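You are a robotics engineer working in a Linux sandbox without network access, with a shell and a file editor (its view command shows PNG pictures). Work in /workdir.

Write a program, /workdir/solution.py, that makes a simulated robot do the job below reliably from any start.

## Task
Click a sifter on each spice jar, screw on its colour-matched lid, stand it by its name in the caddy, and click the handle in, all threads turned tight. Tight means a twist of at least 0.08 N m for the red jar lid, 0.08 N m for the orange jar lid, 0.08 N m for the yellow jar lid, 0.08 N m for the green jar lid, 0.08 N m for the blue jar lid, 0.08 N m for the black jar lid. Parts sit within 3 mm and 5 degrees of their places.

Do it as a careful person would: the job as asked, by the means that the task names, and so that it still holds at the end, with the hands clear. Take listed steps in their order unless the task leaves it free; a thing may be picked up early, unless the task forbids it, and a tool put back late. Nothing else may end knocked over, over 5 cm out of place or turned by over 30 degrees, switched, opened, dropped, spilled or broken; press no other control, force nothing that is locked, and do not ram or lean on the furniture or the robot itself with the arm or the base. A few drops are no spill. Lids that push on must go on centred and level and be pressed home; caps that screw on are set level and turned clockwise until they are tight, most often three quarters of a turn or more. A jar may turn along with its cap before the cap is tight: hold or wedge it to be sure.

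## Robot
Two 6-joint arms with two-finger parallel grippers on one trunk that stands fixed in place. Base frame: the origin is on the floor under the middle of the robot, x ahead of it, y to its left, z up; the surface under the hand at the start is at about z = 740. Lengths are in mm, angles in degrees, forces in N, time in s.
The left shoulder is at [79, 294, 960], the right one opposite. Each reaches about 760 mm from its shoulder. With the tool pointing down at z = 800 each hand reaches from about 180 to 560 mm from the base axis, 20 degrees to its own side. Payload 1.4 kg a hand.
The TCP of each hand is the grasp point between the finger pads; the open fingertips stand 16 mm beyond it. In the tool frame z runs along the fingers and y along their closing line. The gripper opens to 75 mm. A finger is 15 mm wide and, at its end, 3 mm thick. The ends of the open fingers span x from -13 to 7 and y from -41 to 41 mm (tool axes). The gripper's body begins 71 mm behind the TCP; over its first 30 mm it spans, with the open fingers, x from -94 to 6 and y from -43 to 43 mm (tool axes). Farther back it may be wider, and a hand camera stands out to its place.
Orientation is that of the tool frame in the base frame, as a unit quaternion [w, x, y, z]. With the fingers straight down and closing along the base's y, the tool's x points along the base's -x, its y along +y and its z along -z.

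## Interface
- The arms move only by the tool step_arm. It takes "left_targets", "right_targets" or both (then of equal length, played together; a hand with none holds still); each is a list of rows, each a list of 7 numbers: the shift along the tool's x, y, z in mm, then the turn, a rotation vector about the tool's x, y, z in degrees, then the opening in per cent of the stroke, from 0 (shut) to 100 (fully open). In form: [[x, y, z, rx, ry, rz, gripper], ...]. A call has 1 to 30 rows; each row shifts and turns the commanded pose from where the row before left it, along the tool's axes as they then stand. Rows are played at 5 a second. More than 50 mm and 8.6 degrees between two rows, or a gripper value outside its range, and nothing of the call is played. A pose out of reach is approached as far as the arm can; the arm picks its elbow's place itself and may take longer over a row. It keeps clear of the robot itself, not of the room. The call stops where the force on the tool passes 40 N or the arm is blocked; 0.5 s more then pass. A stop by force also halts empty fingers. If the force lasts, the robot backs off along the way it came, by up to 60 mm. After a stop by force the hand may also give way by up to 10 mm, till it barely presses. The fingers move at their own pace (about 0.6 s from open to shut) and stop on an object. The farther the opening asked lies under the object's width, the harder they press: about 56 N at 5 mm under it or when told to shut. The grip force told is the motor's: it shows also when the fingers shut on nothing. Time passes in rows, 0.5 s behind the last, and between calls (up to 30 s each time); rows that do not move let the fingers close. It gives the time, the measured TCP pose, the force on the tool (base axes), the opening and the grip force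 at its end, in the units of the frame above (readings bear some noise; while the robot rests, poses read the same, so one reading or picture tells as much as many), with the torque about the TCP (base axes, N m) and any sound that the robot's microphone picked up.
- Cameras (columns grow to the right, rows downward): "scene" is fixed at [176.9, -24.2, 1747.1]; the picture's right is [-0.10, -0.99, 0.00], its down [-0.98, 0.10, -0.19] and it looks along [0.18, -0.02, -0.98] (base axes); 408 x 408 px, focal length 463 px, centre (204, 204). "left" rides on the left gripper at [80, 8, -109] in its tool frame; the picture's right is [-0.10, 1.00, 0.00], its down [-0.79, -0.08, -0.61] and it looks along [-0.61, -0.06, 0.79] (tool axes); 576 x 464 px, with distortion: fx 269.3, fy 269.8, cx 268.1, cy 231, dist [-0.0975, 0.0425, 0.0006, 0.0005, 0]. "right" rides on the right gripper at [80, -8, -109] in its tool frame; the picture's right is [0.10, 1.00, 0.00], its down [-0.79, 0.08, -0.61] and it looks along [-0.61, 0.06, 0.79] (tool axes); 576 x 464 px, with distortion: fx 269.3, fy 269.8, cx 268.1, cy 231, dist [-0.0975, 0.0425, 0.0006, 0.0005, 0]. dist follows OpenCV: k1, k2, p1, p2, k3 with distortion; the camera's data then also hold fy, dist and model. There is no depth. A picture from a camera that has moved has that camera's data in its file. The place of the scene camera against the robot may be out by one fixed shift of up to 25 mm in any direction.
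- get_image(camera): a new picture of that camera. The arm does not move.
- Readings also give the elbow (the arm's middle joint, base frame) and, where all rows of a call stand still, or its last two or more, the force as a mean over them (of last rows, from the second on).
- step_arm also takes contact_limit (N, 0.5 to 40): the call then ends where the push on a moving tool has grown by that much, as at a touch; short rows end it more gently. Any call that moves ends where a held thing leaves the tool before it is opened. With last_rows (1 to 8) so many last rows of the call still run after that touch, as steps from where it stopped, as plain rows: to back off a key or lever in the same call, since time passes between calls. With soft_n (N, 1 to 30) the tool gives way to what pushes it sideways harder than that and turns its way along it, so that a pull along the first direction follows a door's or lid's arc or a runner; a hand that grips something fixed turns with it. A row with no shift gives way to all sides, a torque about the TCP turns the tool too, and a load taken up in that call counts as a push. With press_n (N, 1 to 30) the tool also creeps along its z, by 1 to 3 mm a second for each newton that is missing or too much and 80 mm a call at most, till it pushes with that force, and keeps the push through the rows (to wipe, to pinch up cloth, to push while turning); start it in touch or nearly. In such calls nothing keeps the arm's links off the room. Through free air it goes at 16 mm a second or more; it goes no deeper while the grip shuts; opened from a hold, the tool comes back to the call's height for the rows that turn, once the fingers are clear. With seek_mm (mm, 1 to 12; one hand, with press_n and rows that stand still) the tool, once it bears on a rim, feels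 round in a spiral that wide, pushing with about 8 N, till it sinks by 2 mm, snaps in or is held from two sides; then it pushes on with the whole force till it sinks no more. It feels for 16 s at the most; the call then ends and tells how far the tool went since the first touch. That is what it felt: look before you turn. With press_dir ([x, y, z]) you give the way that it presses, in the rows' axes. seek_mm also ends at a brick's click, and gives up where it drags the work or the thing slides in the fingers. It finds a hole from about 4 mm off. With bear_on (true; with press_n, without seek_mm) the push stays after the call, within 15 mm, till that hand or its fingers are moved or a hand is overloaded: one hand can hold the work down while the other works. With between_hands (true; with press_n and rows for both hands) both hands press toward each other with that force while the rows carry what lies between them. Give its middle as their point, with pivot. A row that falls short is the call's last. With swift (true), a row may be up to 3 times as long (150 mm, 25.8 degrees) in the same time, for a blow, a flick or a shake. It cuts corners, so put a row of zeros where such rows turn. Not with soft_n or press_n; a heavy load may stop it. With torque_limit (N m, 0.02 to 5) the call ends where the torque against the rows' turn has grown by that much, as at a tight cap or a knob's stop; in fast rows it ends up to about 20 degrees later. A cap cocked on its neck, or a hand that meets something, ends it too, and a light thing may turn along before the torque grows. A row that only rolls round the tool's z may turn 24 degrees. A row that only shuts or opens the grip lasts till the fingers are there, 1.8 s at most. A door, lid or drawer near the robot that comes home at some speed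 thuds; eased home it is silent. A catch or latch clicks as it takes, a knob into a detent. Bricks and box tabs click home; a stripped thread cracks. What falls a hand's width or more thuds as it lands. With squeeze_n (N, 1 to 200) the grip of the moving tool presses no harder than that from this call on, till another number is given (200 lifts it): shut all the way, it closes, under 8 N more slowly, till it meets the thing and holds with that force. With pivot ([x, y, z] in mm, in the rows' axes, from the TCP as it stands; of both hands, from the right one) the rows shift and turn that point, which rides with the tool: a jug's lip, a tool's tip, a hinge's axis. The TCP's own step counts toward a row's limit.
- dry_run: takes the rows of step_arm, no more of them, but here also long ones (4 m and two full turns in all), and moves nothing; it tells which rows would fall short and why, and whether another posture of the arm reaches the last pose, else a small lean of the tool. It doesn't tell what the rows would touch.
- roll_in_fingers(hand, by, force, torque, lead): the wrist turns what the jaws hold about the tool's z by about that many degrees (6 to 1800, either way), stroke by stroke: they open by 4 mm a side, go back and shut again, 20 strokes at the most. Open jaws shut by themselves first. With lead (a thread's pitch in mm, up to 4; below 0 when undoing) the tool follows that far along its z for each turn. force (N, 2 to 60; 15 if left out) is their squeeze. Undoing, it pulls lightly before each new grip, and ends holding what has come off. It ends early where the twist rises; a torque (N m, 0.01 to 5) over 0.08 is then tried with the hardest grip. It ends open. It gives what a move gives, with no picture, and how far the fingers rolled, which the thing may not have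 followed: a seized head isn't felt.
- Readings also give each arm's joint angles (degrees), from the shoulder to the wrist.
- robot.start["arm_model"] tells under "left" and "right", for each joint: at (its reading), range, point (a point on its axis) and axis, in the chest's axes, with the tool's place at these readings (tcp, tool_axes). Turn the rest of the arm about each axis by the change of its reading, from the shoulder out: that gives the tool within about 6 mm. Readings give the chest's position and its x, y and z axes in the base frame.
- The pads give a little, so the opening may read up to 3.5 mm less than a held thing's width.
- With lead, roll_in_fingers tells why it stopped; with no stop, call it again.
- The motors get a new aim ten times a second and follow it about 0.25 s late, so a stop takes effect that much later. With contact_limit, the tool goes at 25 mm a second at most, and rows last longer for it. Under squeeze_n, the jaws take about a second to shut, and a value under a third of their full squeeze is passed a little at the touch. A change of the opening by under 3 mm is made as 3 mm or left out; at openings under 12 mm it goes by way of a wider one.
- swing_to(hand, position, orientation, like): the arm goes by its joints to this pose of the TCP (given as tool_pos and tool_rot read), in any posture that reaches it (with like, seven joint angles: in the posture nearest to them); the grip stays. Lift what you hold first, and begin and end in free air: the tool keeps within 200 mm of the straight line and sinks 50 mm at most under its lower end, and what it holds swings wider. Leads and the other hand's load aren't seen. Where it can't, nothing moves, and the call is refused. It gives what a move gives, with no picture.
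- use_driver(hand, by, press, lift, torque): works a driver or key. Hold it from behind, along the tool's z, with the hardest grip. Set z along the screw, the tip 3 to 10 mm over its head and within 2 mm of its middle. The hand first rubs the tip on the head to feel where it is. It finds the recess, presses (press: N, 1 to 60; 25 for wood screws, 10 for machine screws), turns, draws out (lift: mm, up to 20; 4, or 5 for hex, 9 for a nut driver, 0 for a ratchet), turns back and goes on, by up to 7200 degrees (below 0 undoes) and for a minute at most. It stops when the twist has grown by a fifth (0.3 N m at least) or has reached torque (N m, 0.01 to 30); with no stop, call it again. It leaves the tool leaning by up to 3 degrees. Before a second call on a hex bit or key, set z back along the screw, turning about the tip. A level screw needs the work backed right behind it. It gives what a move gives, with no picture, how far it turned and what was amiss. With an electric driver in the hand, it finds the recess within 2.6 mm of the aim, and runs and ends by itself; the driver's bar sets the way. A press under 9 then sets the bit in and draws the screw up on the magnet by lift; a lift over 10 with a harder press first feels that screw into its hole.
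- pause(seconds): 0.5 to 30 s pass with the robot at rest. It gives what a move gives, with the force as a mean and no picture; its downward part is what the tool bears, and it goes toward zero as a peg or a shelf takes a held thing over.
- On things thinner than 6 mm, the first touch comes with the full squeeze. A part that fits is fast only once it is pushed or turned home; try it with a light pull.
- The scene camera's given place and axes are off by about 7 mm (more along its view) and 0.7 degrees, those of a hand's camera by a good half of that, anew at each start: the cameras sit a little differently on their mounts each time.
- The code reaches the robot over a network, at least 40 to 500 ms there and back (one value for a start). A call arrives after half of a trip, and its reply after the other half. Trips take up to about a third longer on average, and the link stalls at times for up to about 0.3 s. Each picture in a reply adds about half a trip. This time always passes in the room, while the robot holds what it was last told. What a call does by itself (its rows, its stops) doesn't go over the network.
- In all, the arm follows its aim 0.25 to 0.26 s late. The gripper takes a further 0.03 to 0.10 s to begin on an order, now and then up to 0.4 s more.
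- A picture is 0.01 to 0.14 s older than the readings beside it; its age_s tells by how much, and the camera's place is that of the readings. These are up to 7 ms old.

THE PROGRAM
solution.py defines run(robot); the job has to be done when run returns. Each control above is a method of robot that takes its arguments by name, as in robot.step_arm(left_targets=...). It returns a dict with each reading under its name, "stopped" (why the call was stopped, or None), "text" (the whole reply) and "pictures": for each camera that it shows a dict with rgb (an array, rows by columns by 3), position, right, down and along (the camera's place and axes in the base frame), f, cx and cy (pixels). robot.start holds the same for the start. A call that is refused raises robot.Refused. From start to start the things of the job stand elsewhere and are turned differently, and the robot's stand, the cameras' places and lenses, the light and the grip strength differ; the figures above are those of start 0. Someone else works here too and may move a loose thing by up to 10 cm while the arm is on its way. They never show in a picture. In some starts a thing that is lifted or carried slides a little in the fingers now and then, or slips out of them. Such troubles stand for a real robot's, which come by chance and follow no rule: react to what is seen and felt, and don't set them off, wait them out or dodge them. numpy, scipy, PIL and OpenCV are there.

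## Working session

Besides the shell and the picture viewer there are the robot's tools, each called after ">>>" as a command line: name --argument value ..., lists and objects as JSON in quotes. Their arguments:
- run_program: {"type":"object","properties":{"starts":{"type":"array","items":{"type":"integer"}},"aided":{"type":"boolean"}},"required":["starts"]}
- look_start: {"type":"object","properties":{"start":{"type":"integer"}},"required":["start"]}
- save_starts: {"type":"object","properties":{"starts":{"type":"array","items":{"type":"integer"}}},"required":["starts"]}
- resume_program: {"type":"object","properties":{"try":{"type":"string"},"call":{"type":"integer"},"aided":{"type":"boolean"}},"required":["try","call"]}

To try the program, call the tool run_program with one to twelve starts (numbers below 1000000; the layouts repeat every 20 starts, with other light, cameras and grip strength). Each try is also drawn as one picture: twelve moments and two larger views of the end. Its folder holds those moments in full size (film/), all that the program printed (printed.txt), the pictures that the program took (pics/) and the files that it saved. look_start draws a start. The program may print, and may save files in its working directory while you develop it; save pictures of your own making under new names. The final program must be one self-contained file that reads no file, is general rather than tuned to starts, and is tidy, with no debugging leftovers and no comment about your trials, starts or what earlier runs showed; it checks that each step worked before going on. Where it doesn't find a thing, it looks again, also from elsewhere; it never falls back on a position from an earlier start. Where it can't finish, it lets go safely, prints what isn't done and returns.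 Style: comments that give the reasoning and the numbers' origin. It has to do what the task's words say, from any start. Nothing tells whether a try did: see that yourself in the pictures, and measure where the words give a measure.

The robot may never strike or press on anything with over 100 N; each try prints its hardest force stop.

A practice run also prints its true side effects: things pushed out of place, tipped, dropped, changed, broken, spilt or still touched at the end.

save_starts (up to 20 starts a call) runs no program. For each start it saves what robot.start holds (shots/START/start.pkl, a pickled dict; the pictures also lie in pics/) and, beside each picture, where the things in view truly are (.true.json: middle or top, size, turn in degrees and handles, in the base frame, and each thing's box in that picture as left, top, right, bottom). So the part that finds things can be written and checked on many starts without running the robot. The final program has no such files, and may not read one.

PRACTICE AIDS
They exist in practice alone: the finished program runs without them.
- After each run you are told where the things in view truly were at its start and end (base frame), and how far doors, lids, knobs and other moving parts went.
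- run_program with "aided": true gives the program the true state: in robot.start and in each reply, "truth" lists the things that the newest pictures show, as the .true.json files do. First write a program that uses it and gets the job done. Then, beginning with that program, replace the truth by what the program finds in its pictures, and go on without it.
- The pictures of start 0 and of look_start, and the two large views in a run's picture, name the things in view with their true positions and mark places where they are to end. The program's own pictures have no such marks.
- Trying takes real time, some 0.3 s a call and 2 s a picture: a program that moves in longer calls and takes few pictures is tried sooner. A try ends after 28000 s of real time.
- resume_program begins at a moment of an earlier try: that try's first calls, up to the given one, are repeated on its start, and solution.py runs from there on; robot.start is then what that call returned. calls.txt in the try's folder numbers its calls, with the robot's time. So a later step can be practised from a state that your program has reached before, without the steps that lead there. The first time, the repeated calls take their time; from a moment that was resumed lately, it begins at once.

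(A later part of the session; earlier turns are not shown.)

```bash
cd /workdir; wc -l src/*.py; cat src/a_geom.py src/b_belief.py
```

```text
   209 src/a_geom.py
   169 src/b_belief.py
   274 src/c_arm.py
   343 src/d_measure.py
   136 src/e_find.py
   242 src/f_room.py
   273 src/g_plan.py
   554 src/h_job.py
  2200 total
import collections
import contextlib
import itertools

import cv2
import numpy as np
from scipy import ndimage

SIDE = {"left": 1, "right": -1}
TABLE = 740.0
PLATE_EDGE, PLATE_TOP = 164.0, 860.0    # the robot's own base plate
UP = np.array([0.0, 0.0, 1.0])
DOWN = np.diag([-1.0, 1.0, -1.0])       # the tool's axes with the fingers straight down


# --------------------------------------------------------------------------
# Poses: 4 x 4 matrices, mm and degrees
# --------------------------------------------------------------------------

def rot(vector):
    return cv2.Rodrigues(np.radians(np.asarray(vector, float)))[0]


def rotvec(matrix):
    """Rotation vector of a matrix, exact for tiny turns too."""
    skew = np.array([matrix[2, 1] - matrix[1, 2], matrix[0, 2] - matrix[2, 0],
                     matrix[1, 0] - matrix[0, 1]]) / 2
    sine, cosine = np.linalg.norm(skew), (np.trace(matrix) - 1) / 2
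    if cosine < -0.9:
        return np.degrees(cv2.Rodrigues(np.ascontiguousarray(matrix))[0].ravel())
    return np.degrees(skew * (np.arctan2(sine, cosine) / sine if sine > 1e-12 else 1))


def frame(position=(0, 0, 0), turn=(0, 0, 0)):
    pose = np.eye(4)
    pose[:3, :3] = turn if np.ndim(turn) == 2 else rot(turn)
    pose[:3, 3] = position
    return pose


def inverse(pose):
    return frame(-pose[:3, :3].T @ pose[:3, 3], pose[:3, :3].T)


def carry(pose, points):
    return np.asarray(points, float) @ pose[:3, :3].T + pose[:3, 3]


def shifted(pose, shift):
    return frame(shift) @ pose


def raised(pose, height):
    return shifted(pose, UP * height)


def twist(start, end):
    """Shift and turn from one pose to another, in base axes."""
    return np.r_[end[:3, 3] - start[:3, 3], rotvec(end[:3, :3] @ start[:3, :3].T)]


def nudged(pose, step):
    return frame(pose[:3, 3] + step[:3], rot(step[3:]) @ pose[:3, :3])


def line(start, end, mm=25.0, degrees=7.0):
    """Evenly spaced poses after start, up to and including end."""
    step = twist(start, end)
    count = int(max(1, np.ceil(np.linalg.norm(step[:3]) / mm),
                    np.ceil(np.linalg.norm(step[3:]) / degrees)))
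    return [nudged(start, step * (i + 1) / count) for i in range(count)]


def pointing(position, heading=0.0, pitch=0.0, lean=0.0):
    """Tool pose: fingers down, leaned to the left, pitched forward, turned to heading."""
    return frame(position, rot([0, 0, heading]) @ rot([0, -pitch, 0]) @ rot([lean, 0, 0]) @ DOWN)


def attitude(pose):
    """Heading, pitch and lean of a tool pose."""
    turn = pose[:3, :3] @ DOWN
    return np.degrees([np.arctan2(turn[1, 0], turn[0, 0]), np.arcsin(np.clip(turn[2, 0], -1, 1)),
                       np.arctan2(turn[2, 1], turn[2, 2])])


def level(heading, length=1.0):
    return length * np.array([np.cos(np.radians(heading)), np.sin(np.radians(heading)), 0])


def bearing(vector):
    return np.degrees(np.arctan2(vector[1], vector[0]))


def wrapped(angle, period=360.0):
    return (angle + period / 2) % period - period / 2


def lean_of(pose):
    return np.degrees(np.arccos(np.clip(pose[2, 2], -1, 1)))


def apart(a, b):
    """Distance in the table's plane between two poses or points."""
    a, b = (np.asarray(v)[:2, 3] if np.ndim(v) == 2 else np.asarray(v)[:2] for v in (a, b))
    return float(np.linalg.norm(a - b))


def distances(places, point):
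    return np.linalg.norm(places[..., :2] - point[:2], axis=-1)


# --------------------------------------------------------------------------
# The arm's nominal geometry: robot.start["arm_model"] turned to zero angles
# --------------------------------------------------------------------------

JOINT_RANGE = np.array([[-148, 173], [-88, 118], [2, 175], [-88, 88], [2, 178], [-118, 118]], float)
UPPER_ARM, FOREARM, WRIST = 264.0, np.hypot(60, 245), 74.0
ELBOW_BEND = np.arctan2(60, 245)            # the forearm is cranked by 60 mm
TCP_FROM_WRIST = np.array([44.0, 0.0, 166.3])
# Link, centre of mass (x, inward, z at zero angles) and kg: rough figures, which only
# shape how the sag varies with posture; its size is estimated from the pictures.
MASSES = ((1, (80, 0, 1092), 1.47), (2, (40, 0, 1370), 0.98), (3, (20, 0, 1520), 0.47),
          (4, (20, 0, 1543), 0.4), (5, (20, 70, 1543), 0.7))


class Chain:
    def __init__(self, hand):
        side = self.side = SIDE[hand]
        self.foot = np.array([60.0, 300.0 * side, 960.0])
        self.points = np.array([[x, 300 * side, z] for x, z in (
            (60, 919), (80, 960), (80, 1224), (20, 1469), (20, 1543), (20, 1543))], float)
        self.axes = np.array([[0, 0, -side], [0, 1, 0], [0, 1, 0], [0, 1, 0],
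                              [-side, 0, 0], [0, 1, 0]], float)
        self.home = frame([64, 133.7 * side, 1543],
                          np.array([[1, 0, 0], [0, 0, -side], [0, side, 0]], float))

    def links(self, q):
        pose, poses = np.eye(4), []
        for point, axis, angle in zip(self.points, self.axes, q):
            turn = rot(axis * angle)
            pose = pose @ frame(point - turn @ point, turn)
            poses.append(pose)
        return poses

    def tool(self, q):
        return self.links(q)[-1] @ self.home

    def joint_lines(self, q):
        """A point on each joint's axis and its direction, and the links' poses."""
        links = self.links(q)
        points = np.array([carry(pose, p) for pose, p in zip(links, self.points)])
        axes = np.array([pose[:3, :3] @ a for pose, a in zip(links, self.axes)])
        return points, axes, links

    def torques(self, q, force, point):
        """Joint torques (N m) that a force at a point gives."""
        points, axes, _ = self.joint_lines(q)
        return (axes * np.cross((point - points) / 1000, force)).sum(1)

    def gravity(self, q):
        points, axes, links = self.joint_lines(q)
        total = np.zeros(6)
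        for link, (x, inward, z), mass in MASSES:
            arm = (carry(links[link], [x, (300 - inward) * self.side, z]) - points) / 1000
            total[:link + 1] += (9.81 * mass * (axes[:, 1] * arm[:, 0] - axes[:, 0] * arm[:, 1]))[:link + 1]
        return total

    def polar(self, pose):
        """Distance and bearing from the arm's foot, height, heading against that bearing, pitch
        and lean. Blending these moves the hand as the arm likes it and keeps a load upright."""
        swing = bearing(pose[:3, 3] - self.foot)
        heading, pitch, lean = attitude(pose)
        return np.array([apart(pose, self.foot), swing, pose[2, 3], wrapped(heading - swing), pitch, lean])

    def unpolar(self, values):
        out, swing, height, heading, pitch, lean = values
        return pointing([*(self.foot + level(swing, out))[:2], height], swing + heading, pitch, lean)

    def solve(self, pose):
        """Joint angles (elbow up) for a tool pose, or None where it is too far."""
        turn = pose[:3, :3]
        wrist = pose[:3, 3] - turn @ TCP_FROM_WRIST - self.foot
        swing = np.arctan2(wrist[1], wrist[0])
        ahead = np.array([np.cos(swing), np.sin(swing), 0])
        aside = np.array([-ahead[1], ahead[0], 0])
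        fingers = turn[:, 2]
        pitch = np.arctan2(fingers @ ahead, fingers[2]) % (2 * np.pi)
        out = wrist @ ahead - 20 - WRIST * np.sin(pitch)
        high = wrist[2] - WRIST * np.cos(pitch)
        cosine = (out ** 2 + high ** 2 - UPPER_ARM ** 2 - FOREARM ** 2) / (2 * UPPER_ARM * FOREARM)
        if abs(cosine) > 1:
            return None
        bend = np.arccos(cosine)
        shoulder = np.arctan2(out, high) - np.arctan2(FOREARM * np.sin(bend), UPPER_ARM + FOREARM * cosine)
        elbow = bend + ELBOW_BEND
        pitch_axis = np.cos(pitch) * ahead - np.sin(pitch) * UP
        roll = np.arctan2(pitch_axis @ turn[:, 1], pitch_axis @ turn[:, 0])
        return np.degrees([-self.side * swing, shoulder, elbow, pitch - shoulder - elbow,
                           np.pi / 2 + self.side * np.arcsin(np.clip(fingers @ aside, -1, 1)),
                           self.side * roll])


def slack(q):
    """Degrees to the nearest joint limit. An elbow 13 degrees from straight counts as one, at half
    weight: straighter, it gains under 4 mm of reach, and the controller's force reckoning runs wild."""
    if q is None:
        return -90.0
    return min((q - JOINT_RANGE[:, 0]).min(), (JOINT_RANGE[:, 1] - q).min(),
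               (q[2] - np.degrees(ELBOW_BEND) - 13) / 2)


# --------------------------------------------------------------------------
# Belief: one Kalman filter over the arms' errors, the cameras' and all places
# --------------------------------------------------------------------------

class Belief:
    def __init__(self):
        self.mean = np.zeros(0)
        self.cov = np.zeros((0, 0))

    def add(self, spread, mean=0.0):
        spread = np.asarray(spread, float)
        index = np.arange(len(self.mean), len(self.mean) + len(spread))
        self.mean = np.r_[self.mean, np.zeros(len(spread))]
        self.cov = np.pad(self.cov, (0, len(spread)))
        self.reset(index, spread, mean)
        return index

    def reset(self, index, spread, mean=0.0):
        self.mean[index] = mean
        self.cov[index] = 0
        self.cov[:, index] = 0
        self.cov[index, index] = np.square(spread)

    def tie(self, index, slopes):
        """Let freshly reset values also share the errors of those that they were derived from."""
        shared = slopes @ self.cov
        self.cov[index] += shared
        self.cov[:, index] += shared.T
        self.cov[np.ix_(index, index)] += shared @ slopes.T

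    def loosen(self, index, spread):
        """spread: a deviation for each value, or rows of changes that they may make together."""
        ways = np.diag(spread) if np.ndim(spread) == 1 else spread
        self.cov[np.ix_(index, index)] += ways.T @ ways

    def fade(self, index, keep, spread):
        """Let values that wander about zero lose all but the share keep of what was known."""
        self.mean[index] *= keep
        self.cov[index] *= keep[:, None]
        self.cov[:, index] *= keep
        self.loosen(index, np.sqrt(1 - keep ** 2) * spread)

    def slopes(self, pose_of, index):
        """How a pose (a function of the values) shifts and turns with each value."""
        pose, result = pose_of(self.mean), np.zeros((6, len(self.mean)))
        for i in index:
            values = self.mean.copy()
            values[i] += 1e-3
            result[:, i] = twist(pose, pose_of(values)) / 1e-3
        return result


class Thing:
    """A rigid thing: a rough pose, in the base frame or in its holder's, and a correction to it.
    Its origin is the middle of its underside."""

    ON_TABLE = np.array([1, 1, 0.01, 0.01, 0.01, 1])

    def __init__(self, belief, kind, colour=None):
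        self.belief, self.kind, self.colour = belief, kind, colour
        self.index = belief.add(np.zeros(6))
        self.rough = None       # None while its place is unknown
        self.holder = None      # an arm, or the thing that it sits in
        self.top = None         # of a jar: None, "sifter" or "lid"
        self.turned = 0.0       # of a jar: how many degrees its lid has been turned
        self.fast = False       # a jar's lid is tight, the handle has clicked in
        self.votes = collections.Counter()      # the colours that close pictures have shown it to have

    def __str__(self):
        return " ".join(filter(None, (self.colour, self.kind)))

    def stand(self, x, y, yaw=0.0, spread=2.0):
        self.put(frame([x, y, TABLE], [0, 0, yaw]), self.ON_TABLE * spread)

    def put(self, pose, spread, holder=None):
        self.rough, self.holder = pose, holder
        self.belief.reset(self.index, spread)

    def local(self, values=None):
        values = self.belief.mean if values is None else values
        return nudged(self.rough, values[self.index])

    def pose(self, values=None):
        local = self.local(values)
        return local if self.holder is None else self.holder.pose(values) @ local

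    def may_turn(self, axis, pivot, degrees):
        """Allow for a turn about an axis through pivot, both in the holder's frame."""
        turn = degrees * np.asarray(axis)
        self.belief.loosen(self.index, np.r_[np.cross(np.radians(turn), self.local()[:3, 3] - pivot), turn][None])

    @property
    def at(self):
        return self.pose()[:3, 3]

    @property
    def depends_on(self):
        return self.index if self.holder is None else np.r_[self.index, self.holder.index]


# --------------------------------------------------------------------------
# Cameras
# --------------------------------------------------------------------------

def given_pose(picture):
    u, _, v = np.linalg.svd(np.array([picture["right"], picture["down"], picture["along"]], float).T)
    return frame(picture["position"], u @ v)


def behind_plate(eye, points):
    """Which points the plate hides from a camera over it; the robot may stand 10 mm further out."""
    ahead = PLATE_EDGE + 10 - eye[0]
    share = ahead / np.maximum(points[..., 0] - eye[0], 1e-6)
    return (ahead > 0) & (eye[2] + share * (points[..., 2] - eye[2]) < PLATE_TOP)


class View:
    """A picture with its lens and the best known pose of its camera."""

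    def __init__(self, picture, pose):
        self.rgb = np.ascontiguousarray(picture["rgb"])
        self.smooth = cv2.GaussianBlur(self.rgb.astype(np.float32), (0, 0), 0.6)
        self.focal = np.array([picture["f"], picture.get("fy", picture["f"])], float)
        self.centre = np.array([picture["cx"], picture["cy"]], float)
        self.dist = np.array(picture.get("dist", np.zeros(5)), float)
        self.pose = pose
        self.hidden = np.zeros(self.rgb.shape[:2], np.uint8)

    @property
    def eye(self):
        return self.pose[:3, 3]

    def project(self, points):
        local = (np.asarray(points, float) - self.eye) @ self.pose[:3, :3]
        depth = np.maximum(local[..., 2], 1.0)
        x, y = np.clip(local[..., 0] / depth, -3, 3), np.clip(local[..., 1] / depth, -3, 3)
        k1, k2, p1, p2, k3 = self.dist
        r = x * x + y * y
        gain = 1 + r * (k1 + r * (k2 + r * k3))
        return np.stack([x * gain + 2 * p1 * x * y + p2 * (r + 2 * x * x),
                         y * gain + p1 * (r + 2 * y * y) + 2 * p2 * x * y], -1) * self.focal + self.centre

    def sample(self, pixels, image=None):
        image = self.smooth if image is None else image
        pixels = np.asarray(pixels, np.float32)
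        grid = pixels.reshape(-1, pixels.shape[-2], 2)
        values = cv2.remap(image, grid[..., 0], grid[..., 1], cv2.INTER_LINEAR,
                           borderMode=cv2.BORDER_REPLICATE)
        return values.reshape(pixels.shape[:-1] + image.shape[2:])

    def shows(self, pixels, border=3):
        height, width = self.hidden.shape
        inside = ((pixels > border) & (pixels < [width - 1 - border, height - 1 - border])).all(-1)
        return inside & (self.sample(pixels, self.hidden) == 0)

    def faces(self, points):
        return ((points - self.eye) @ self.pose[:3, 2] > 35) & ~behind_plate(self.eye, points)

    def hide(self, corners, grow):
        """Mask the convex body with these corners."""
        mix = np.linspace(0, 1, 5)[:, None, None, None]
        points = (mix * corners[:, None] + (1 - mix) * corners[None]).reshape(-1, 3)
        points = points[(points - self.eye) @ self.pose[:3, 2] > 10]
        if len(points):
            hull = cv2.convexHull(np.clip(self.project(points), -3000, 3000).astype(np.int32))
            cv2.fillConvexPoly(self.hidden, hull, 255)
            cv2.polylines(self.hidden, [hull], True, 255, 2 * grow + 1)
```

```bash
cd /workdir; cat src/c_arm.py src/d_measure.py
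```

```text
# --------------------------------------------------------------------------
# An arm: where its hand truly is, and how to get it somewhere
# --------------------------------------------------------------------------

class Setback(Exception):
    """A step did not work; the caller looks again and tries anew."""


STROKE = 75.0
PLAY = np.array([0.07, 0.04, 0.04, 0.06, 0.08, 0.08])       # degrees left unexplained, per joint
# The joints give like springs (degrees per N m): 80 N m/rad in the arm, 10 in the wrist.
GIVE = np.degrees(1 / np.array([80.0, 80.0, 80.0, 10.0, 10.0, 10.0]))
FRICTION = np.array([0.24, 0.70, 0.50, 0.35, 0.37, 0.40])   # degrees a joint rests short of its aim
STICKING = np.array([0.08, 0.1, 0.08, 0.12, 0.2, 0.2])      # and how much that scatters


def eased(rows):
    """Shares of a way for each row, slow at both ends."""
    count = int(np.ceil(1.3 * rows)) + 1
    return (1 - np.cos(np.pi * np.arange(1, count + 1) / count)) / 2


class Arm:
    """The readings come from the motors. The true pose follows from them through a shifted,
    tilted foot, a zero error in each joint, sag under gravity and the gears' backlash."""

    def __init__(self, robot, hand, belief):
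        self.robot, self.hand, self.belief = robot, hand, belief
        self.chain = Chain(hand)
        self.foot = belief.add([8, 6, 4, 0.6, 0.8, 0.01], [0, 0, 0, 0, -0.8, 0])
        self.zero = belief.add([0.5, 0.5, 0.5, 2.2, 2.2, 2.2])
        self.sag = belief.add([0, 0.02, 0.02, 0.08, 0.15, 0.15], [0, 0.04, 0.025, 0.26, 0.2, 0.2])
        self.backlash = belief.add([0.06] * 6, 0.13)
        self.play = belief.add(PLAY)
        self.index = np.r_[self.foot, self.zero, self.sag, self.backlash, self.play]
        self.mount = belief.add([3.5] * 3 + [0.25] * 3)
        side = SIDE[hand]
        right, along = np.array([-0.0975 * side, 0.9952, 0]), np.array([-0.609, -0.0597 * side, 0.7909])
        self.camera_mount = given_pose({"position": [80, 8 * side, -109.4], "right": right,
                                        "down": np.cross(along, right), "along": along})
        self.reading_bias = np.zeros(3)
        self.lift = 0.0                 # N upward, on a load; below zero while it presses down
        self.lift_point = np.zeros(3)   # where, in the tool frame
        self.trailing = np.zeros(6)     # -1 to 1: where each link lies in its backlash
        self.q = self.chain.solve(self.read_pose(robot.start))
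        self.note(robot.start)
        self.note_picture(robot.start["pictures"][hand])
        self.aim, self.aim_is_sure = self.chain.tool(self.q), True
        self.friction, self.droop = FRICTION, np.zeros(6)
        self.opening = 100.0
        self.held, self.held_width = None, 0.0
        self.parked = False
        self.heard = ""
        self.fingers = Thing(belief, "fingers")
        self.fingers.put(np.eye(4), np.zeros(6), self)
        self.finger_sightings = 0

    # ---- where it is

    def read_pose(self, reply):
        w, x, y, z = reply[self.hand + "_tool_rot"]
        sine = np.linalg.norm([x, y, z])
        turn = np.degrees(2 * np.arctan2(sine, w)) * np.array([x, y, z]) / max(sine, 1e-9)
        return frame(np.array(reply[self.hand + "_tool_pos"]) - self.reading_bias, turn)

    def set_angles(self, q):
        if q is not None:
            moved = np.abs(q - self.q)
            self.trailing = np.clip(self.trailing - (q - self.q) * (moved > 0.1) / 0.15, -1, 1)
            self.belief.fade(self.play, np.exp(-moved / 2 - moved.max() / 40), PLAY)
            self.q = q
        self.load = self.chain.gravity(self.q) - self.effort(self.q)

    def effort(self, q):
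        """The joint torques that the lift takes."""
        if not self.lift:
            return np.zeros(6)
        return self.chain.torques(q, self.lift * UP, carry(self.chain.tool(q), self.lift_point))

    def note(self, reply):
        self.reply = reply
        self.width = reply[self.hand + "_grip_width"]
        self.force = np.array(reply.get(self.hand + "_mean force", reply[self.hand + "_ft_force"]))
        self.twist = reply[self.hand + "_torque"][2]
        self.set_angles(self.chain.solve(self.read_pose(reply)))

    def note_picture(self, picture):
        """A picture's camera data give the read pose with more digits than the readings do."""
        pose = given_pose(picture) @ inverse(self.camera_mount)
        error = np.clip(self.read_pose(self.reply)[:3, 3] - pose[:3, 3], -1, 1)
        self.reading_bias = self.reading_bias + error * (0.3 if self.reading_bias.any() else 1)
        self.set_angles(self.chain.solve(pose))

    def joint_error(self, values, load, trailing):
        weighed = np.tanh(load / 0.1)       # 0.1 N m of weight takes up the backlash
        side = weighed + (1 - np.abs(weighed)) * trailing
        return values[self.zero] + values[self.sag] * load + values[self.backlash] * side + values[self.play]

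    def footing(self, values):
        step = values[self.foot]
        return frame(self.chain.foot + step[:3], step[3:]) @ frame(-self.chain.foot)

    def pose(self, values=None):
        values = self.belief.mean if values is None else values
        q = self.q + self.joint_error(values, self.load, self.trailing)
        return self.footing(values) @ self.chain.tool(q)

    def camera_in_hand(self, values=None):
        values = self.belief.mean if values is None else values
        return nudged(self.camera_mount, values[self.mount])

    def camera(self, values=None):
        return self.pose(values) @ self.camera_in_hand(values)

    def angles_for(self, pose, trailing=0.0):
        """The readings at which the hand truly has this pose, or None."""
        values = self.belief.mean
        q = self.chain.solve(inverse(self.footing(values)) @ pose)
        if q is None:
            return None
        return q - self.joint_error(values, self.chain.gravity(q) - self.effort(q), trailing)

    def slack_at(self, pose):
        values = self.belief.mean
        q = self.chain.solve(inverse(self.footing(values)) @ pose)
        return slack(None if q is None else q - values[self.zero])

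    def reachable(self, pose):
        """High up, the wrist can't point straight down far out: the pose tipped outward as needed."""
        across = level(bearing(pose[:3, 3] - self.chain.foot) - 90)
        for tip in np.arange(0, 25, 1.5):
            tipped = nudged(pose, np.r_[0, 0, 0, across * tip])
            if self.slack_at(tipped) >= 2.5:
                return tipped
        return None

    # ---- moving

    def send(self, aims, rest=0, **options):
        """Play aims (joint readings) as rows. Rows are steps, so the aim is kept track of here,
        rounded as the controller rounds them; else the two would drift apart by millimetres."""
        rows, pose = [], self.aim
        for aim in aims:
            for point in line(pose, self.chain.tool(aim), 49, 8.5):
                step = inverse(pose) @ point
                shift, turn = step[:3, 3].round(1), rotvec(step[:3, :3]).round(2)
                rows.append([*shift.tolist(), *turn.tolist(), self.opening])
                pose = pose @ frame(shift, turn)
        rows += [[0.0] * 6 + [self.opening]] * rest
        for first in range(0, len(rows), 30):
            reply = self.robot.step_arm(**{self.hand + "_targets": rows[first:first + 30]}, **options)
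            self.note(reply)
            self.heard += str(reply.get("heard", ""))
            self.aim_is_sure &= "out of reach" not in reply["text"]
            if reply["stopped"]:
                self.fix_aim()
                raise Setback(f"the {self.hand} arm {reply['stopped'].split(';')[0]}")
        self.aim = pose

    def fix_aim(self):
        """After a stop or a pose out of reach, the aim is known only roughly; a swing to where
        the hand is sets it anew."""
        position, orientation, like = (self.reply[self.hand + name] for name in
                                       ("_tool_pos", "_tool_rot", "_joint angles"))
        self.aim, self.aim_is_sure = self.read_pose(self.reply), False
        with contextlib.suppress(self.robot.Refused):
            self.note(self.robot.swing_to(hand=self.hand, position=position, orientation=orientation, like=like))
            self.aim_is_sure = True

    def angles_along(self, poses):
        path, last, trailing = [], self.q, self.trailing
        for pose in poses:
            q = self.angles_for(pose, trailing)
            if slack(q) < 0.5:
                raise Setback(f"out of the {self.hand} arm's reach")
            trailing = np.clip(trailing - (q - last) / 0.3, -1, 1)
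            last = self.angles_for(pose, trailing)
            path.append(last)
        return path

    def follow(self, path, rest=0):
        """Run through joint angles, aiming ahead of each moving joint by its friction."""
        start, anchor, way, aims = self.q, self.q, np.zeros(6), []
        for q in path:
            moving = np.abs(q - anchor) > 0.08
            way = np.where(moving, np.sign(q - anchor), way)
            anchor = np.where(moving, q, anchor)
            aims.append(anchor + way * self.friction + self.droop + GIVE * self.effort(anchor))
        self.send(aims, rest)
        return way * (np.abs(self.q - start) > 0.5), self.q - anchor

    def glide(self, poses, rest=0):
        """Follow poses in free air, and learn a little from where the joints come to rest."""
        if not self.aim_is_sure:
            self.fix_aim()
        way, past = self.follow(self.angles_along(poses), rest)
        past = np.clip(past, -0.5, 0.5) * (way != 0)
        self.friction = self.friction - 0.06 * way * past
        self.droop = self.droop - 0.06 * past
        if poses and np.linalg.norm(self.miss(poses[-1], np.zeros(3))) > 20:
            raise Setback(f"the {self.hand} arm didn't get to where it was sent")

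    def slide(self, goal, mm=20.0):
        """A straight move that starts and ends gently, at about mm a row."""
        start = self.pose()
        step = twist(start, goal)
        rows = max(np.linalg.norm(step[:3]) / mm, np.linalg.norm(step[3:]) / 5)
        self.glide([nudged(start, step * share) for share in eased(rows)])

    def steer(self, goal, point, mm=2.0, rest=0):
        """A short, exact move of a point of the hand. A joint that moves at all sticks and slips
        by a tenth of a degree or two, so only those move that gain more than this puts at risk."""
        wanted = self.angles_along([goal])[0] - self.q
        points, axes, _ = self.chain.joint_lines(self.q)
        lever = np.radians(np.cross(axes, carry(self.chain.tool(self.q), point) - points))
        effect = np.hstack([lever * [1, 1, 0.5], axes * 0.7]).T     # a degree weighs 0.7 mm
        risk = (effect ** 2).sum(0) * STICKING ** 2
        options = []
        for moving in itertools.product((0, 1), repeat=6):
            step = np.linalg.lstsq(effect * moving, effect @ wanted, rcond=None)[0]
            options.append((np.sum((effect @ (wanted - step)) ** 2) + risk @ moving, step))
        step = min(options, key=lambda option: option[0])[1]
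        count = int(np.linalg.norm(step @ lever) / mm) + 2
        self.follow([self.q + step * (i + 1) / count for i in range(count)], rest)

    def miss(self, goal, point):
        return carry(self.pose(), point) - carry(goal, point)

    def settle(self, goal, point, within, tries):
        """Correct the hand until this point of it is sideways within so many mm of its goal;
        returns what is left."""
        for tried in itertools.count():
            miss = self.miss(goal, point)
            if tried == tries or np.hypot(*miss[:2]) < within and abs(miss[2]) < 2 * within:
                return np.hypot(*miss[:2])
            self.steer(goal, point, rest=1)

    def bear(self, poses, forces, point, rest=0):
        """Hold these poses while pushing down with these forces at a point of the hand.
        The aims lie beyond the poses by what each joint gives under its share of the force."""
        aims, last, self.lift_point = [], self.q, point
        for pose, force in zip(poses, forces):
            self.lift = -force
            q = self.angles_for(pose)
            if slack(q) < 0.5:
                raise Setback(f"out of the {self.hand} arm's reach")
            aims.append(q + GIVE * self.effort(q) + self.droop + self.friction * np.clip((q - last) / 0.5, -1, 1))
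            last = q
        self.send(aims, rest)

    def pushing_aim(self, pose, force):
        """Where the aim lies while the hand pushes down with this force."""
        q = self.chain.solve(pose)
        return self.chain.tool(q + GIVE * self.chain.torques(q, -force * UP, pose[:3, 3]))

    def has_clicked(self):
        return "snap" in self.heard or "click" in self.heard

    def take(self, thing, weight):
        self.held, self.held_width, self.lift = thing, self.width, weight
        self.lift_point = thing.local()[:3, 3] if thing else np.zeros(3)

    def still_holds(self):
        return self.width > self.held_width - 5

    def open_to(self, width):
        """Takes effect with the next rows."""
        self.opening = float(np.clip(100 * width / STROKE, 0, 100))

    def grip(self, width, **options):
        self.open_to(width)
        self.send([], rest=1, **options)


# --------------------------------------------------------------------------
# The things' shapes, as measured in close pictures (mm, from the underside)
# --------------------------------------------------------------------------

SIFTER_R, SIFTER_H = 19.0, 9.0
LID_R, LID_H = 23.0, 22.0
JAR_H, SIFTED_H, CAPPED_H = 80.0, 81.3, 84.0    # a jar: bare, with its sifter, with its lid tight
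SIFTER_RESTS, LID_RESTS = 73.0, 67.0    # their undersides when laid on a jar, before the click or turn
THREAD_PITCH = 4.0                      # so a lid comes down on its seat after 450 degrees
CADDY_SIZE = np.array([204.0, 160.0, 30.0])
WELL_R, WELL_FLOOR = 23.3, 8.0
# Where each spice's name stands in the caddy; a name's label has the colour of its jar's label and lid.
WELLS = {"green": (-66, 36), "blue": (0, 36), "black": (66, 36),            # thyme, garlic, pepper
         "red": (-66, -36), "orange": (0, -36), "yellow": (66, -36)}        # paprika, cayenne, curry
LABEL_Y, LABEL_SIZE = 69.3, np.array([52.0, 15.0])
STAND_SIZE, STAND_FLOOR = np.array([96.0, 52.0, 22.0]), 4.0
GRIP_Z, GRIP_R, LEG_X, LEG_R = 135.5, 8.9, 33.0, 3.9        # the handle
HANDLE_RESTS, HANDLE_FLOOR = 9.0, 7.0   # its legs' ends in the caddy, before and after the click

# A finger's two edges as its hand's camera sees them: tool x, y beyond the pad, z.
FINGER_SLANT = np.array([[5.4, 0, 16.1], [-5.3, 0, 15.4], [-17.5, 0.3, 3.7], [-30.5, 1.0, -11.4],
                         [-46.5, 2.4, -27.0]])
FINGER_BACK = np.array([[5.2, 3.3, 14.1], [5.3, 5.3, 2.8], [5.1, 7.8, -10.8], [4.9, 17.1, -32.5],
                        [5.9, 24.3, -52.5]])

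DARKER, EITHER, BRIGHTER = -1, 0, 1     # the inside of an outline against its outside
< truncated lines 303-335 >
...), z], [*(0.1 * a + 0.9 * b), z], out, count)
             for a, b, out in zip(corners, corners[1:], ([0, 1, 0], [-1, 0, 0], [0, -1, 0], [1, 0, 0]))]
    return (*(np.vstack([side[i] for side in sides]) for i in range(3)), EITHER)


def outlines(thing, eye):
    """The edges that a thing shows toward eye (given in its own frame)."""
    toward, distance = np.arctan2(eye[1], eye[0]), np.hypot(eye[0], eye[1])
    near = np.arccos(min(1.0, LID_R / max(distance, 1.0)))      # half the side that faces the eye

    def sifter(z):
        return [arc(18.8, z, 32), arc(1.7, z, 8)]

    def lid(z):
        found = [arc(22.6, z - 0.2, 28, toward + np.pi, np.pi - near)]
        if near > 0.6:
            found += [arc(22.6, z - LID_H, 14, toward, 0.8 * near)]
        return found + flanks(eye, [0, 0, z - LID_H + 2], [0, 0, z - 2], 22.8, 4)

    if thing.kind == "fingers":
        found = []
        for side, (edge, out) in itertools.product((-1, 1), ((FINGER_SLANT, -1), (FINGER_BACK, 1))):
            edge = (edge + [0, thing.holder.width / 2, 0]) * [1, side, 1]
            pieces = [segment(a, b, [0, side * out, 0], 5) for a, b in zip(edge, edge[1:])]
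            found.append((*(np.vstack([piece[i] for piece in pieces]) for i in range(3)), DARKER))
        return found
    if thing.kind == "sifter":
        return sifter(SIFTER_H)
    if thing.kind == "lid":
        return lid(LID_H)
    if thing.kind == "jar":
        found = flanks(eye, [0, 0, 29], [0, 0, 52], 22.4, 7)      # along the label
        if near > 1.0:
            # The spice ends sharply against the glass, but garlic is too pale: its label serves.
            for z in (28.5, 52.5) if thing.colour == "blue" else (5.2, 56.0):
                found += [arc(22.4, z, 14, toward, 0.7 * near)]
        if thing.top == "lid":
            return found + lid(height_of(thing))
        if thing.top == "sifter":
            return found + sifter(SIFTED_H)
        return found + [arc(14.35, JAR_H, 32, inside=DARKER)]
    if thing.kind == "caddy":
        z = CADDY_SIZE[2]
        found = [rectangle(CADDY_SIZE, z, count=10)]
        for x, y in WELLS.values():
            found += [arc(WELL_R, z, 20, centre=(x, y), inside=DARKER),
                      rectangle(LABEL_SIZE, z, (x, np.sign(y) * LABEL_Y), 3)]
        return found + [arc(4.5, z, 8, centre=(x, 0), inside=DARKER) for x in (-LEG_X, LEG_X)]
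    if thing.kind == "stand":
        return [rectangle(STAND_SIZE, STAND_SIZE[2], count=8)]
    found = flanks(eye, [-17, 0, GRIP_Z], [17, 0, GRIP_Z], GRIP_R, 8)
    for x in (-LEG_X, LEG_X):
        found += flanks(eye, [x, 0, 4], [x, 0, GRIP_Z - 24], LEG_R, 20)
        found += [arc(LEG_R, 2.5, 4, np.arctan2(-eye[1], x - eye[0]), 0.6, (x, 0))]     # its rounded end
    return found


def lid_height(turned):
    return max(CAPPED_H - LID_H, LID_RESTS - THREAD_PITCH * turned / 360)


def height_of(thing):
    if thing.kind == "jar":
        return {None: JAR_H, "sifter": SIFTED_H, "lid": lid_height(thing.turned) + LID_H}[thing.top]
    return {"sifter": SIFTER_H, "lid": LID_H, "caddy": CADDY_SIZE[2], "stand": STAND_SIZE[2],
            "handle": GRIP_Z + GRIP_R}[thing.kind]


def behind_drum(eye, points, radius, height):
    """Which points an upright cylinder on the origin hides from eye."""
    sight = eye - points
    a = (sight[:, :2] ** 2).sum(1) + 1e-9
    b = (sight[:, :2] * points[:, :2]).sum(1)
    span = np.sqrt(np.maximum(b * b - a * ((points[:, :2] ** 2).sum(1) - radius ** 2), 0))
    ends = np.sort((np.array([[0], [height]]) - points[:, 2]) / (sight[:, 2] + 1e-9), 0)
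    return np.maximum((-b - span) / a, ends[0]).clip(0) < np.minimum((-b + span) / a, ends[1]).clip(None, 1)


def behind_box(eye, points, size):
    with np.errstate(divide="ignore", invalid="ignore"):
        low = (size * [-0.5, -0.5, 0] - points) / (eye - points)
        high = (size * [0.5, 0.5, 1] - points) / (eye - points)
    return np.maximum(np.minimum(low, high).max(1), 0) < np.minimum(np.maximum(low, high).min(1), 1)


def hides(thing, eye, points):
    back = inverse(thing.pose())
    eye, points = carry(back, eye), carry(back, points)
    if thing.kind in ("caddy", "stand"):
        return behind_box(eye, points, CADDY_SIZE if thing.kind == "caddy" else STAND_SIZE)
    if thing.kind == "handle":
        return np.zeros(len(points), bool)
    return behind_drum(eye, points, SIFTER_R + 1 if thing.kind == "sifter" else LID_R + 1, height_of(thing))


def hide_hand(view, arm):
    pose = arm.pose()
    tip = np.vstack([FINGER_SLANT[:4], FINGER_BACK[:3], [[5.4, 3, 16.1]]])
    root = np.vstack([FINGER_SLANT[3:], FINGER_BACK[2:], [[-75, 6, -50], [6, 6, -62], [6, 28, -62]]])
    for side, part in itertools.product((-1, 1), (tip, root)):
        view.hide(carry(pose, (part + [0, arm.width / 2, 0]) * [1, side, 1]), 3)
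    view.hide(carry(pose, list(itertools.product((-94, 8), (-66, 66), (-60, -130)))), 3)


# --------------------------------------------------------------------------
# Measuring: fit the outlines to a picture's edges and update the belief
# --------------------------------------------------------------------------

class Trace:
    """The visible outline points of one thing in one view."""

    def __init__(self, view, thing, others):
        self.thing = thing
        pose = thing.pose()
        parts = outlines(thing, carry(inverse(pose), view.eye))
        local, out, way = (np.vstack([part[i] for part in parts]) for i in range(3))
        part = np.concatenate([np.full(len(p[0]), i) for i, p in enumerate(parts)])
        inside = np.concatenate([np.full(len(p[0]), p[3]) for p in parts])
        points = carry(pose, local)
        pixels = view.project(points)
        tangent = view.project(carry(pose, local + 0.1 * way)) - pixels
        normal = tangent[:, ::-1] * [1, -1] / (np.linalg.norm(tangent, axis=1, keepdims=True) + 1e-9)
        normal *= np.sign(((view.project(carry(pose, local + 0.1 * out)) - pixels) * normal).sum(1))[:, None]
        keep = view.shows(pixels) & view.faces(points)
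        for other in others:
            if other is not thing and keep.any():
                keep &= ~hides(other, view.eye, points)
        self.share = keep.mean()
        self.local, self.normal, self.part, self.inside = local[keep], normal[keep], part[keep], inside[keep]

    def __len__(self):
        return len(self.local)

    def thinned(self, step):
        self.local, self.normal, self.part, self.inside = (
            values[::step] for values in (self.local, self.normal, self.part, self.inside))
        return self

    def points(self):
        return carry(self.thing.pose(), self.local)

    def contrast(self, view, pixels, step, image=None):
        """Colour step across the outline, were it at these pixels (any leading axes)."""
        change = view.sample(pixels - step * self.normal, image) - view.sample(pixels + step * self.normal, image)
        return np.linalg.norm(change, axis=-1) * (change.sum(-1) * self.inside >= 0)

    def edges(self, view, reach):
        """Offsets along the normals to the best edge within reach pixels, and which are sound."""
        pixels = view.project(self.points())
        offsets = np.arange(-reach - 0.5, reach + 0.6, 0.5)
        profile = self.contrast(view, pixels + offsets[:, None, None] * self.normal, 0.5)
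        peaks = (profile[1:-1] >= profile[2:]) & (profile[1:-1] > profile[:-2])
        merit = peaks * profile[1:-1] * np.exp(-0.5 * (offsets[1:-1, None] / reach) ** 2)
        best, each = merit.argmax(0) + 1, np.arange(len(self))
        low, top, high = (profile[best + i, each] for i in (-1, 0, 1))
        offset = offsets[best] + 0.25 * (low - high) / np.minimum(low - 2 * top + high, -1e-6)
        # Grain and wood figure stay under some 8 grey levels a pixel.
        return offset, (merit.max(0) > 0) & (top > 9)


class Survey:
    """Fits things to one view. camera_of gives the camera's pose from the belief's values;
    things are all that may stand in the way."""

    def __init__(self, belief, view, camera_of, camera_index, things):
        self.belief, self.view, self.things = belief, view, things
        self.camera_of, self.camera_index = camera_of, camera_index
        self.support = {}       # thing: share of its visible outline that lies on an edge
        self.visible = {}       # thing: share of its outline that is in sight
        self.blurred = {}

    def traces(self, things):
        self.view.pose = self.camera_of(self.belief.mean)
        traces = [Trace(self.view, thing, self.things) for thing in things]
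        return [trace for trace in traces if len(trace) >= 12]

    def pixel_slopes(self, trace, camera_slopes):
        """How the trace's pixels move with each of the belief's values: points x 2 x values."""
        points, thing = trace.points(), trace.thing
        pixels = self.view.project(points)
        push = np.stack([self.view.project(points + 0.01 * axis) - pixels for axis in np.eye(3)], -1) / 0.01

        def by_twist(centre):
            return np.concatenate([push, np.radians(np.cross((points - centre)[:, None], push))], -1)

        return (by_twist(thing.at) @ self.belief.slopes(thing.pose, thing.depends_on)
                - by_twist(self.view.eye) @ camera_slopes)

    def merits(self, trace, shifts, blur):
        """How well the outline lies on edges after each of these shifts (pixels) of its points."""
        if blur not in self.blurred:
            self.blurred[blur] = cv2.GaussianBlur(self.view.smooth, (0, 0), 0.5 * blur)
        pixels = self.view.project(trace.points()) + shifts
        contrast = trace.contrast(self.view, pixels, 0.7 * blur, self.blurred[blur]) * self.view.shows(pixels)
        return np.sqrt(np.minimum(contrast, 70)).sum(1)

    def search(self, things):
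        """Try the three ways in which the belief leaves these outlines most freedom, on a grid
        over three deviations, and go to where they fit the picture best."""
        traces = [trace.thinned(3 if len(things) > 2 else 1) for trace in self.traces(things)]
        if not traces:
            return
        camera_slopes = self.belief.slopes(self.camera_of, self.camera_index)
        slopes = [self.pixel_slopes(trace, camera_slopes) for trace in traces]
        flat = np.vstack([s.reshape(-1, s.shape[-1]) for s in slopes])
        gain = self.belief.cov @ flat.T
        power, ways = np.linalg.eigh(flat @ gain)
        power, ways = np.maximum(power[::-1][:3], 1e-9), ways[:, ::-1][:, :3]
        spread = np.sqrt(2 * power / len(flat))         # pixels, root mean square
        pitch = max(1.0, (spread.prod() / 25) ** (1 / 3), spread[0] / 10)
        axes = [np.arange(-np.ceil(3 * s / pitch), np.ceil(3 * s / pitch) + 1) * pitch / s
                if s > 0.4 * pitch else [0.0] for s in spread]
        grid = np.array([g for g in itertools.product(*axes) if np.linalg.norm(g) < 3.6])
        changes = gain @ ways / np.sqrt(power)
        merit = sum(self.merits(trace, np.einsum("pav,gv->gpa", slope @ changes, grid), pitch)
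                    for trace, slope in zip(traces, slopes))
        self.belief.mean = self.belief.mean + changes @ grid[np.argmax(merit * (1 - 0.005 * (grid ** 2).sum(1)))]

    def align(self, things, prior, most):
        """Slide each outline by itself to its best fit, by so many pixels at most, and move the
        belief to where most of them agree."""
        cov, rows, shifts = self.belief.cov, [], []
        camera_slopes = self.belief.slopes(self.camera_of, self.camera_index)
        for trace in self.traces(things):
            slope = self.pixel_slopes(trace, camera_slopes).mean(0)
            reach = int(min(most, 3 * np.sqrt(np.trace(slope @ cov @ slope.T)) + 1))
            grid = np.array(list(itertools.product(range(-reach, reach + 1), repeat=2)), float)
            merit = self.merits(trace, grid[:, None], 1.5) * (1 - 0.05 * (grid ** 2).sum(1) / reach ** 2)
            rows.append(slope)
            shifts.append(grid[merit.argmax()] + slope @ (self.belief.mean - prior))
        if rows:
            rows, shifts = np.vstack(rows), np.concatenate(shifts)
            noise = np.full(len(shifts), 2.0)
            for _ in range(5):
                change = cov @ rows.T @ np.linalg.solve(rows @ cov @ rows.T + np.diag(noise), shifts)
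                noise = 0.5 + np.repeat(((shifts - rows @ change) ** 2).reshape(-1, 2).sum(1), 2)
            self.belief.mean = prior + change

    def refine(self, things, prior, reach):
        """One Gauss-Newton step; returns the information that the edges give."""
        count = len(prior)
        information, pull = np.zeros((count, count)), np.zeros(count)
        traces = self.traces(things)
        camera_slopes = self.belief.slopes(self.camera_of, self.camera_index)
        for trace in traces:
            offset, sound = trace.edges(self.view, reach)
            self.support[trace.thing] = np.mean(sound & (np.abs(offset) < 0.9))
            self.visible[trace.thing] = trace.share
            if sound.mean() < 0.4 or (reach <= 2 and self.support[trace.thing] < 0.4):
                continue
            slopes = np.einsum("pav,pa->pv", self.pixel_slopes(trace, camera_slopes), trace.normal)
            # Edges are good to 0.3 px each; glare swells or shrinks a whole outline by
            # about as much, and shading shifts it by half of that.
            noise = np.diag(0.3 ** 2 * (1 + (offset / (0.3 * reach)) ** 2) ** 2 + 1e6 * ~sound)
            noise += (trace.part[:, None] == trace.part) * (0.3 ** 2 + 0.15 ** 2 * trace.normal @ trace.normal.T)
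            weighted = np.linalg.solve(noise, slopes).T
            information += weighted @ slopes
            pull += weighted @ (offset * sound + slopes @ (self.belief.mean - prior))
        cov = self.belief.cov
        self.belief.mean = prior + np.linalg.solve(np.eye(count) + cov @ information, cov @ pull)
        return information

    def run(self, subjects=None):
        belief = self.belief
        prior, prior_cov = belief.mean.copy(), belief.cov
        things = [trace.thing for trace in self.traces(subjects or self.things)]
        for in_hand in (False, True):
            self.search([thing for thing in things if isinstance(thing.holder, Arm) == in_hand])
        for most in (12, 5):
            self.align(things, prior, most)
        for reach in (4, 3, 2, 2):
            information = self.refine(things, prior, reach)
        cov = np.linalg.solve(np.eye(len(prior)) + prior_cov @ information, prior_cov)
        belief.cov = (cov + cov.T) / 2
        self.view.pose = self.camera_of(belief.mean)
        return self

    def sees(self, thing):
        """What sits in a thing hides much of it, but vouches for it."""
        return any(share >= 0.5 for seen, share in self.support.items() if thing in (seen, seen.holder))

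    def misses(self, thing):
        return self.visible.get(thing, 0) > 0.5 and self.support[thing] < 0.4 and not self.sees(thing)
```

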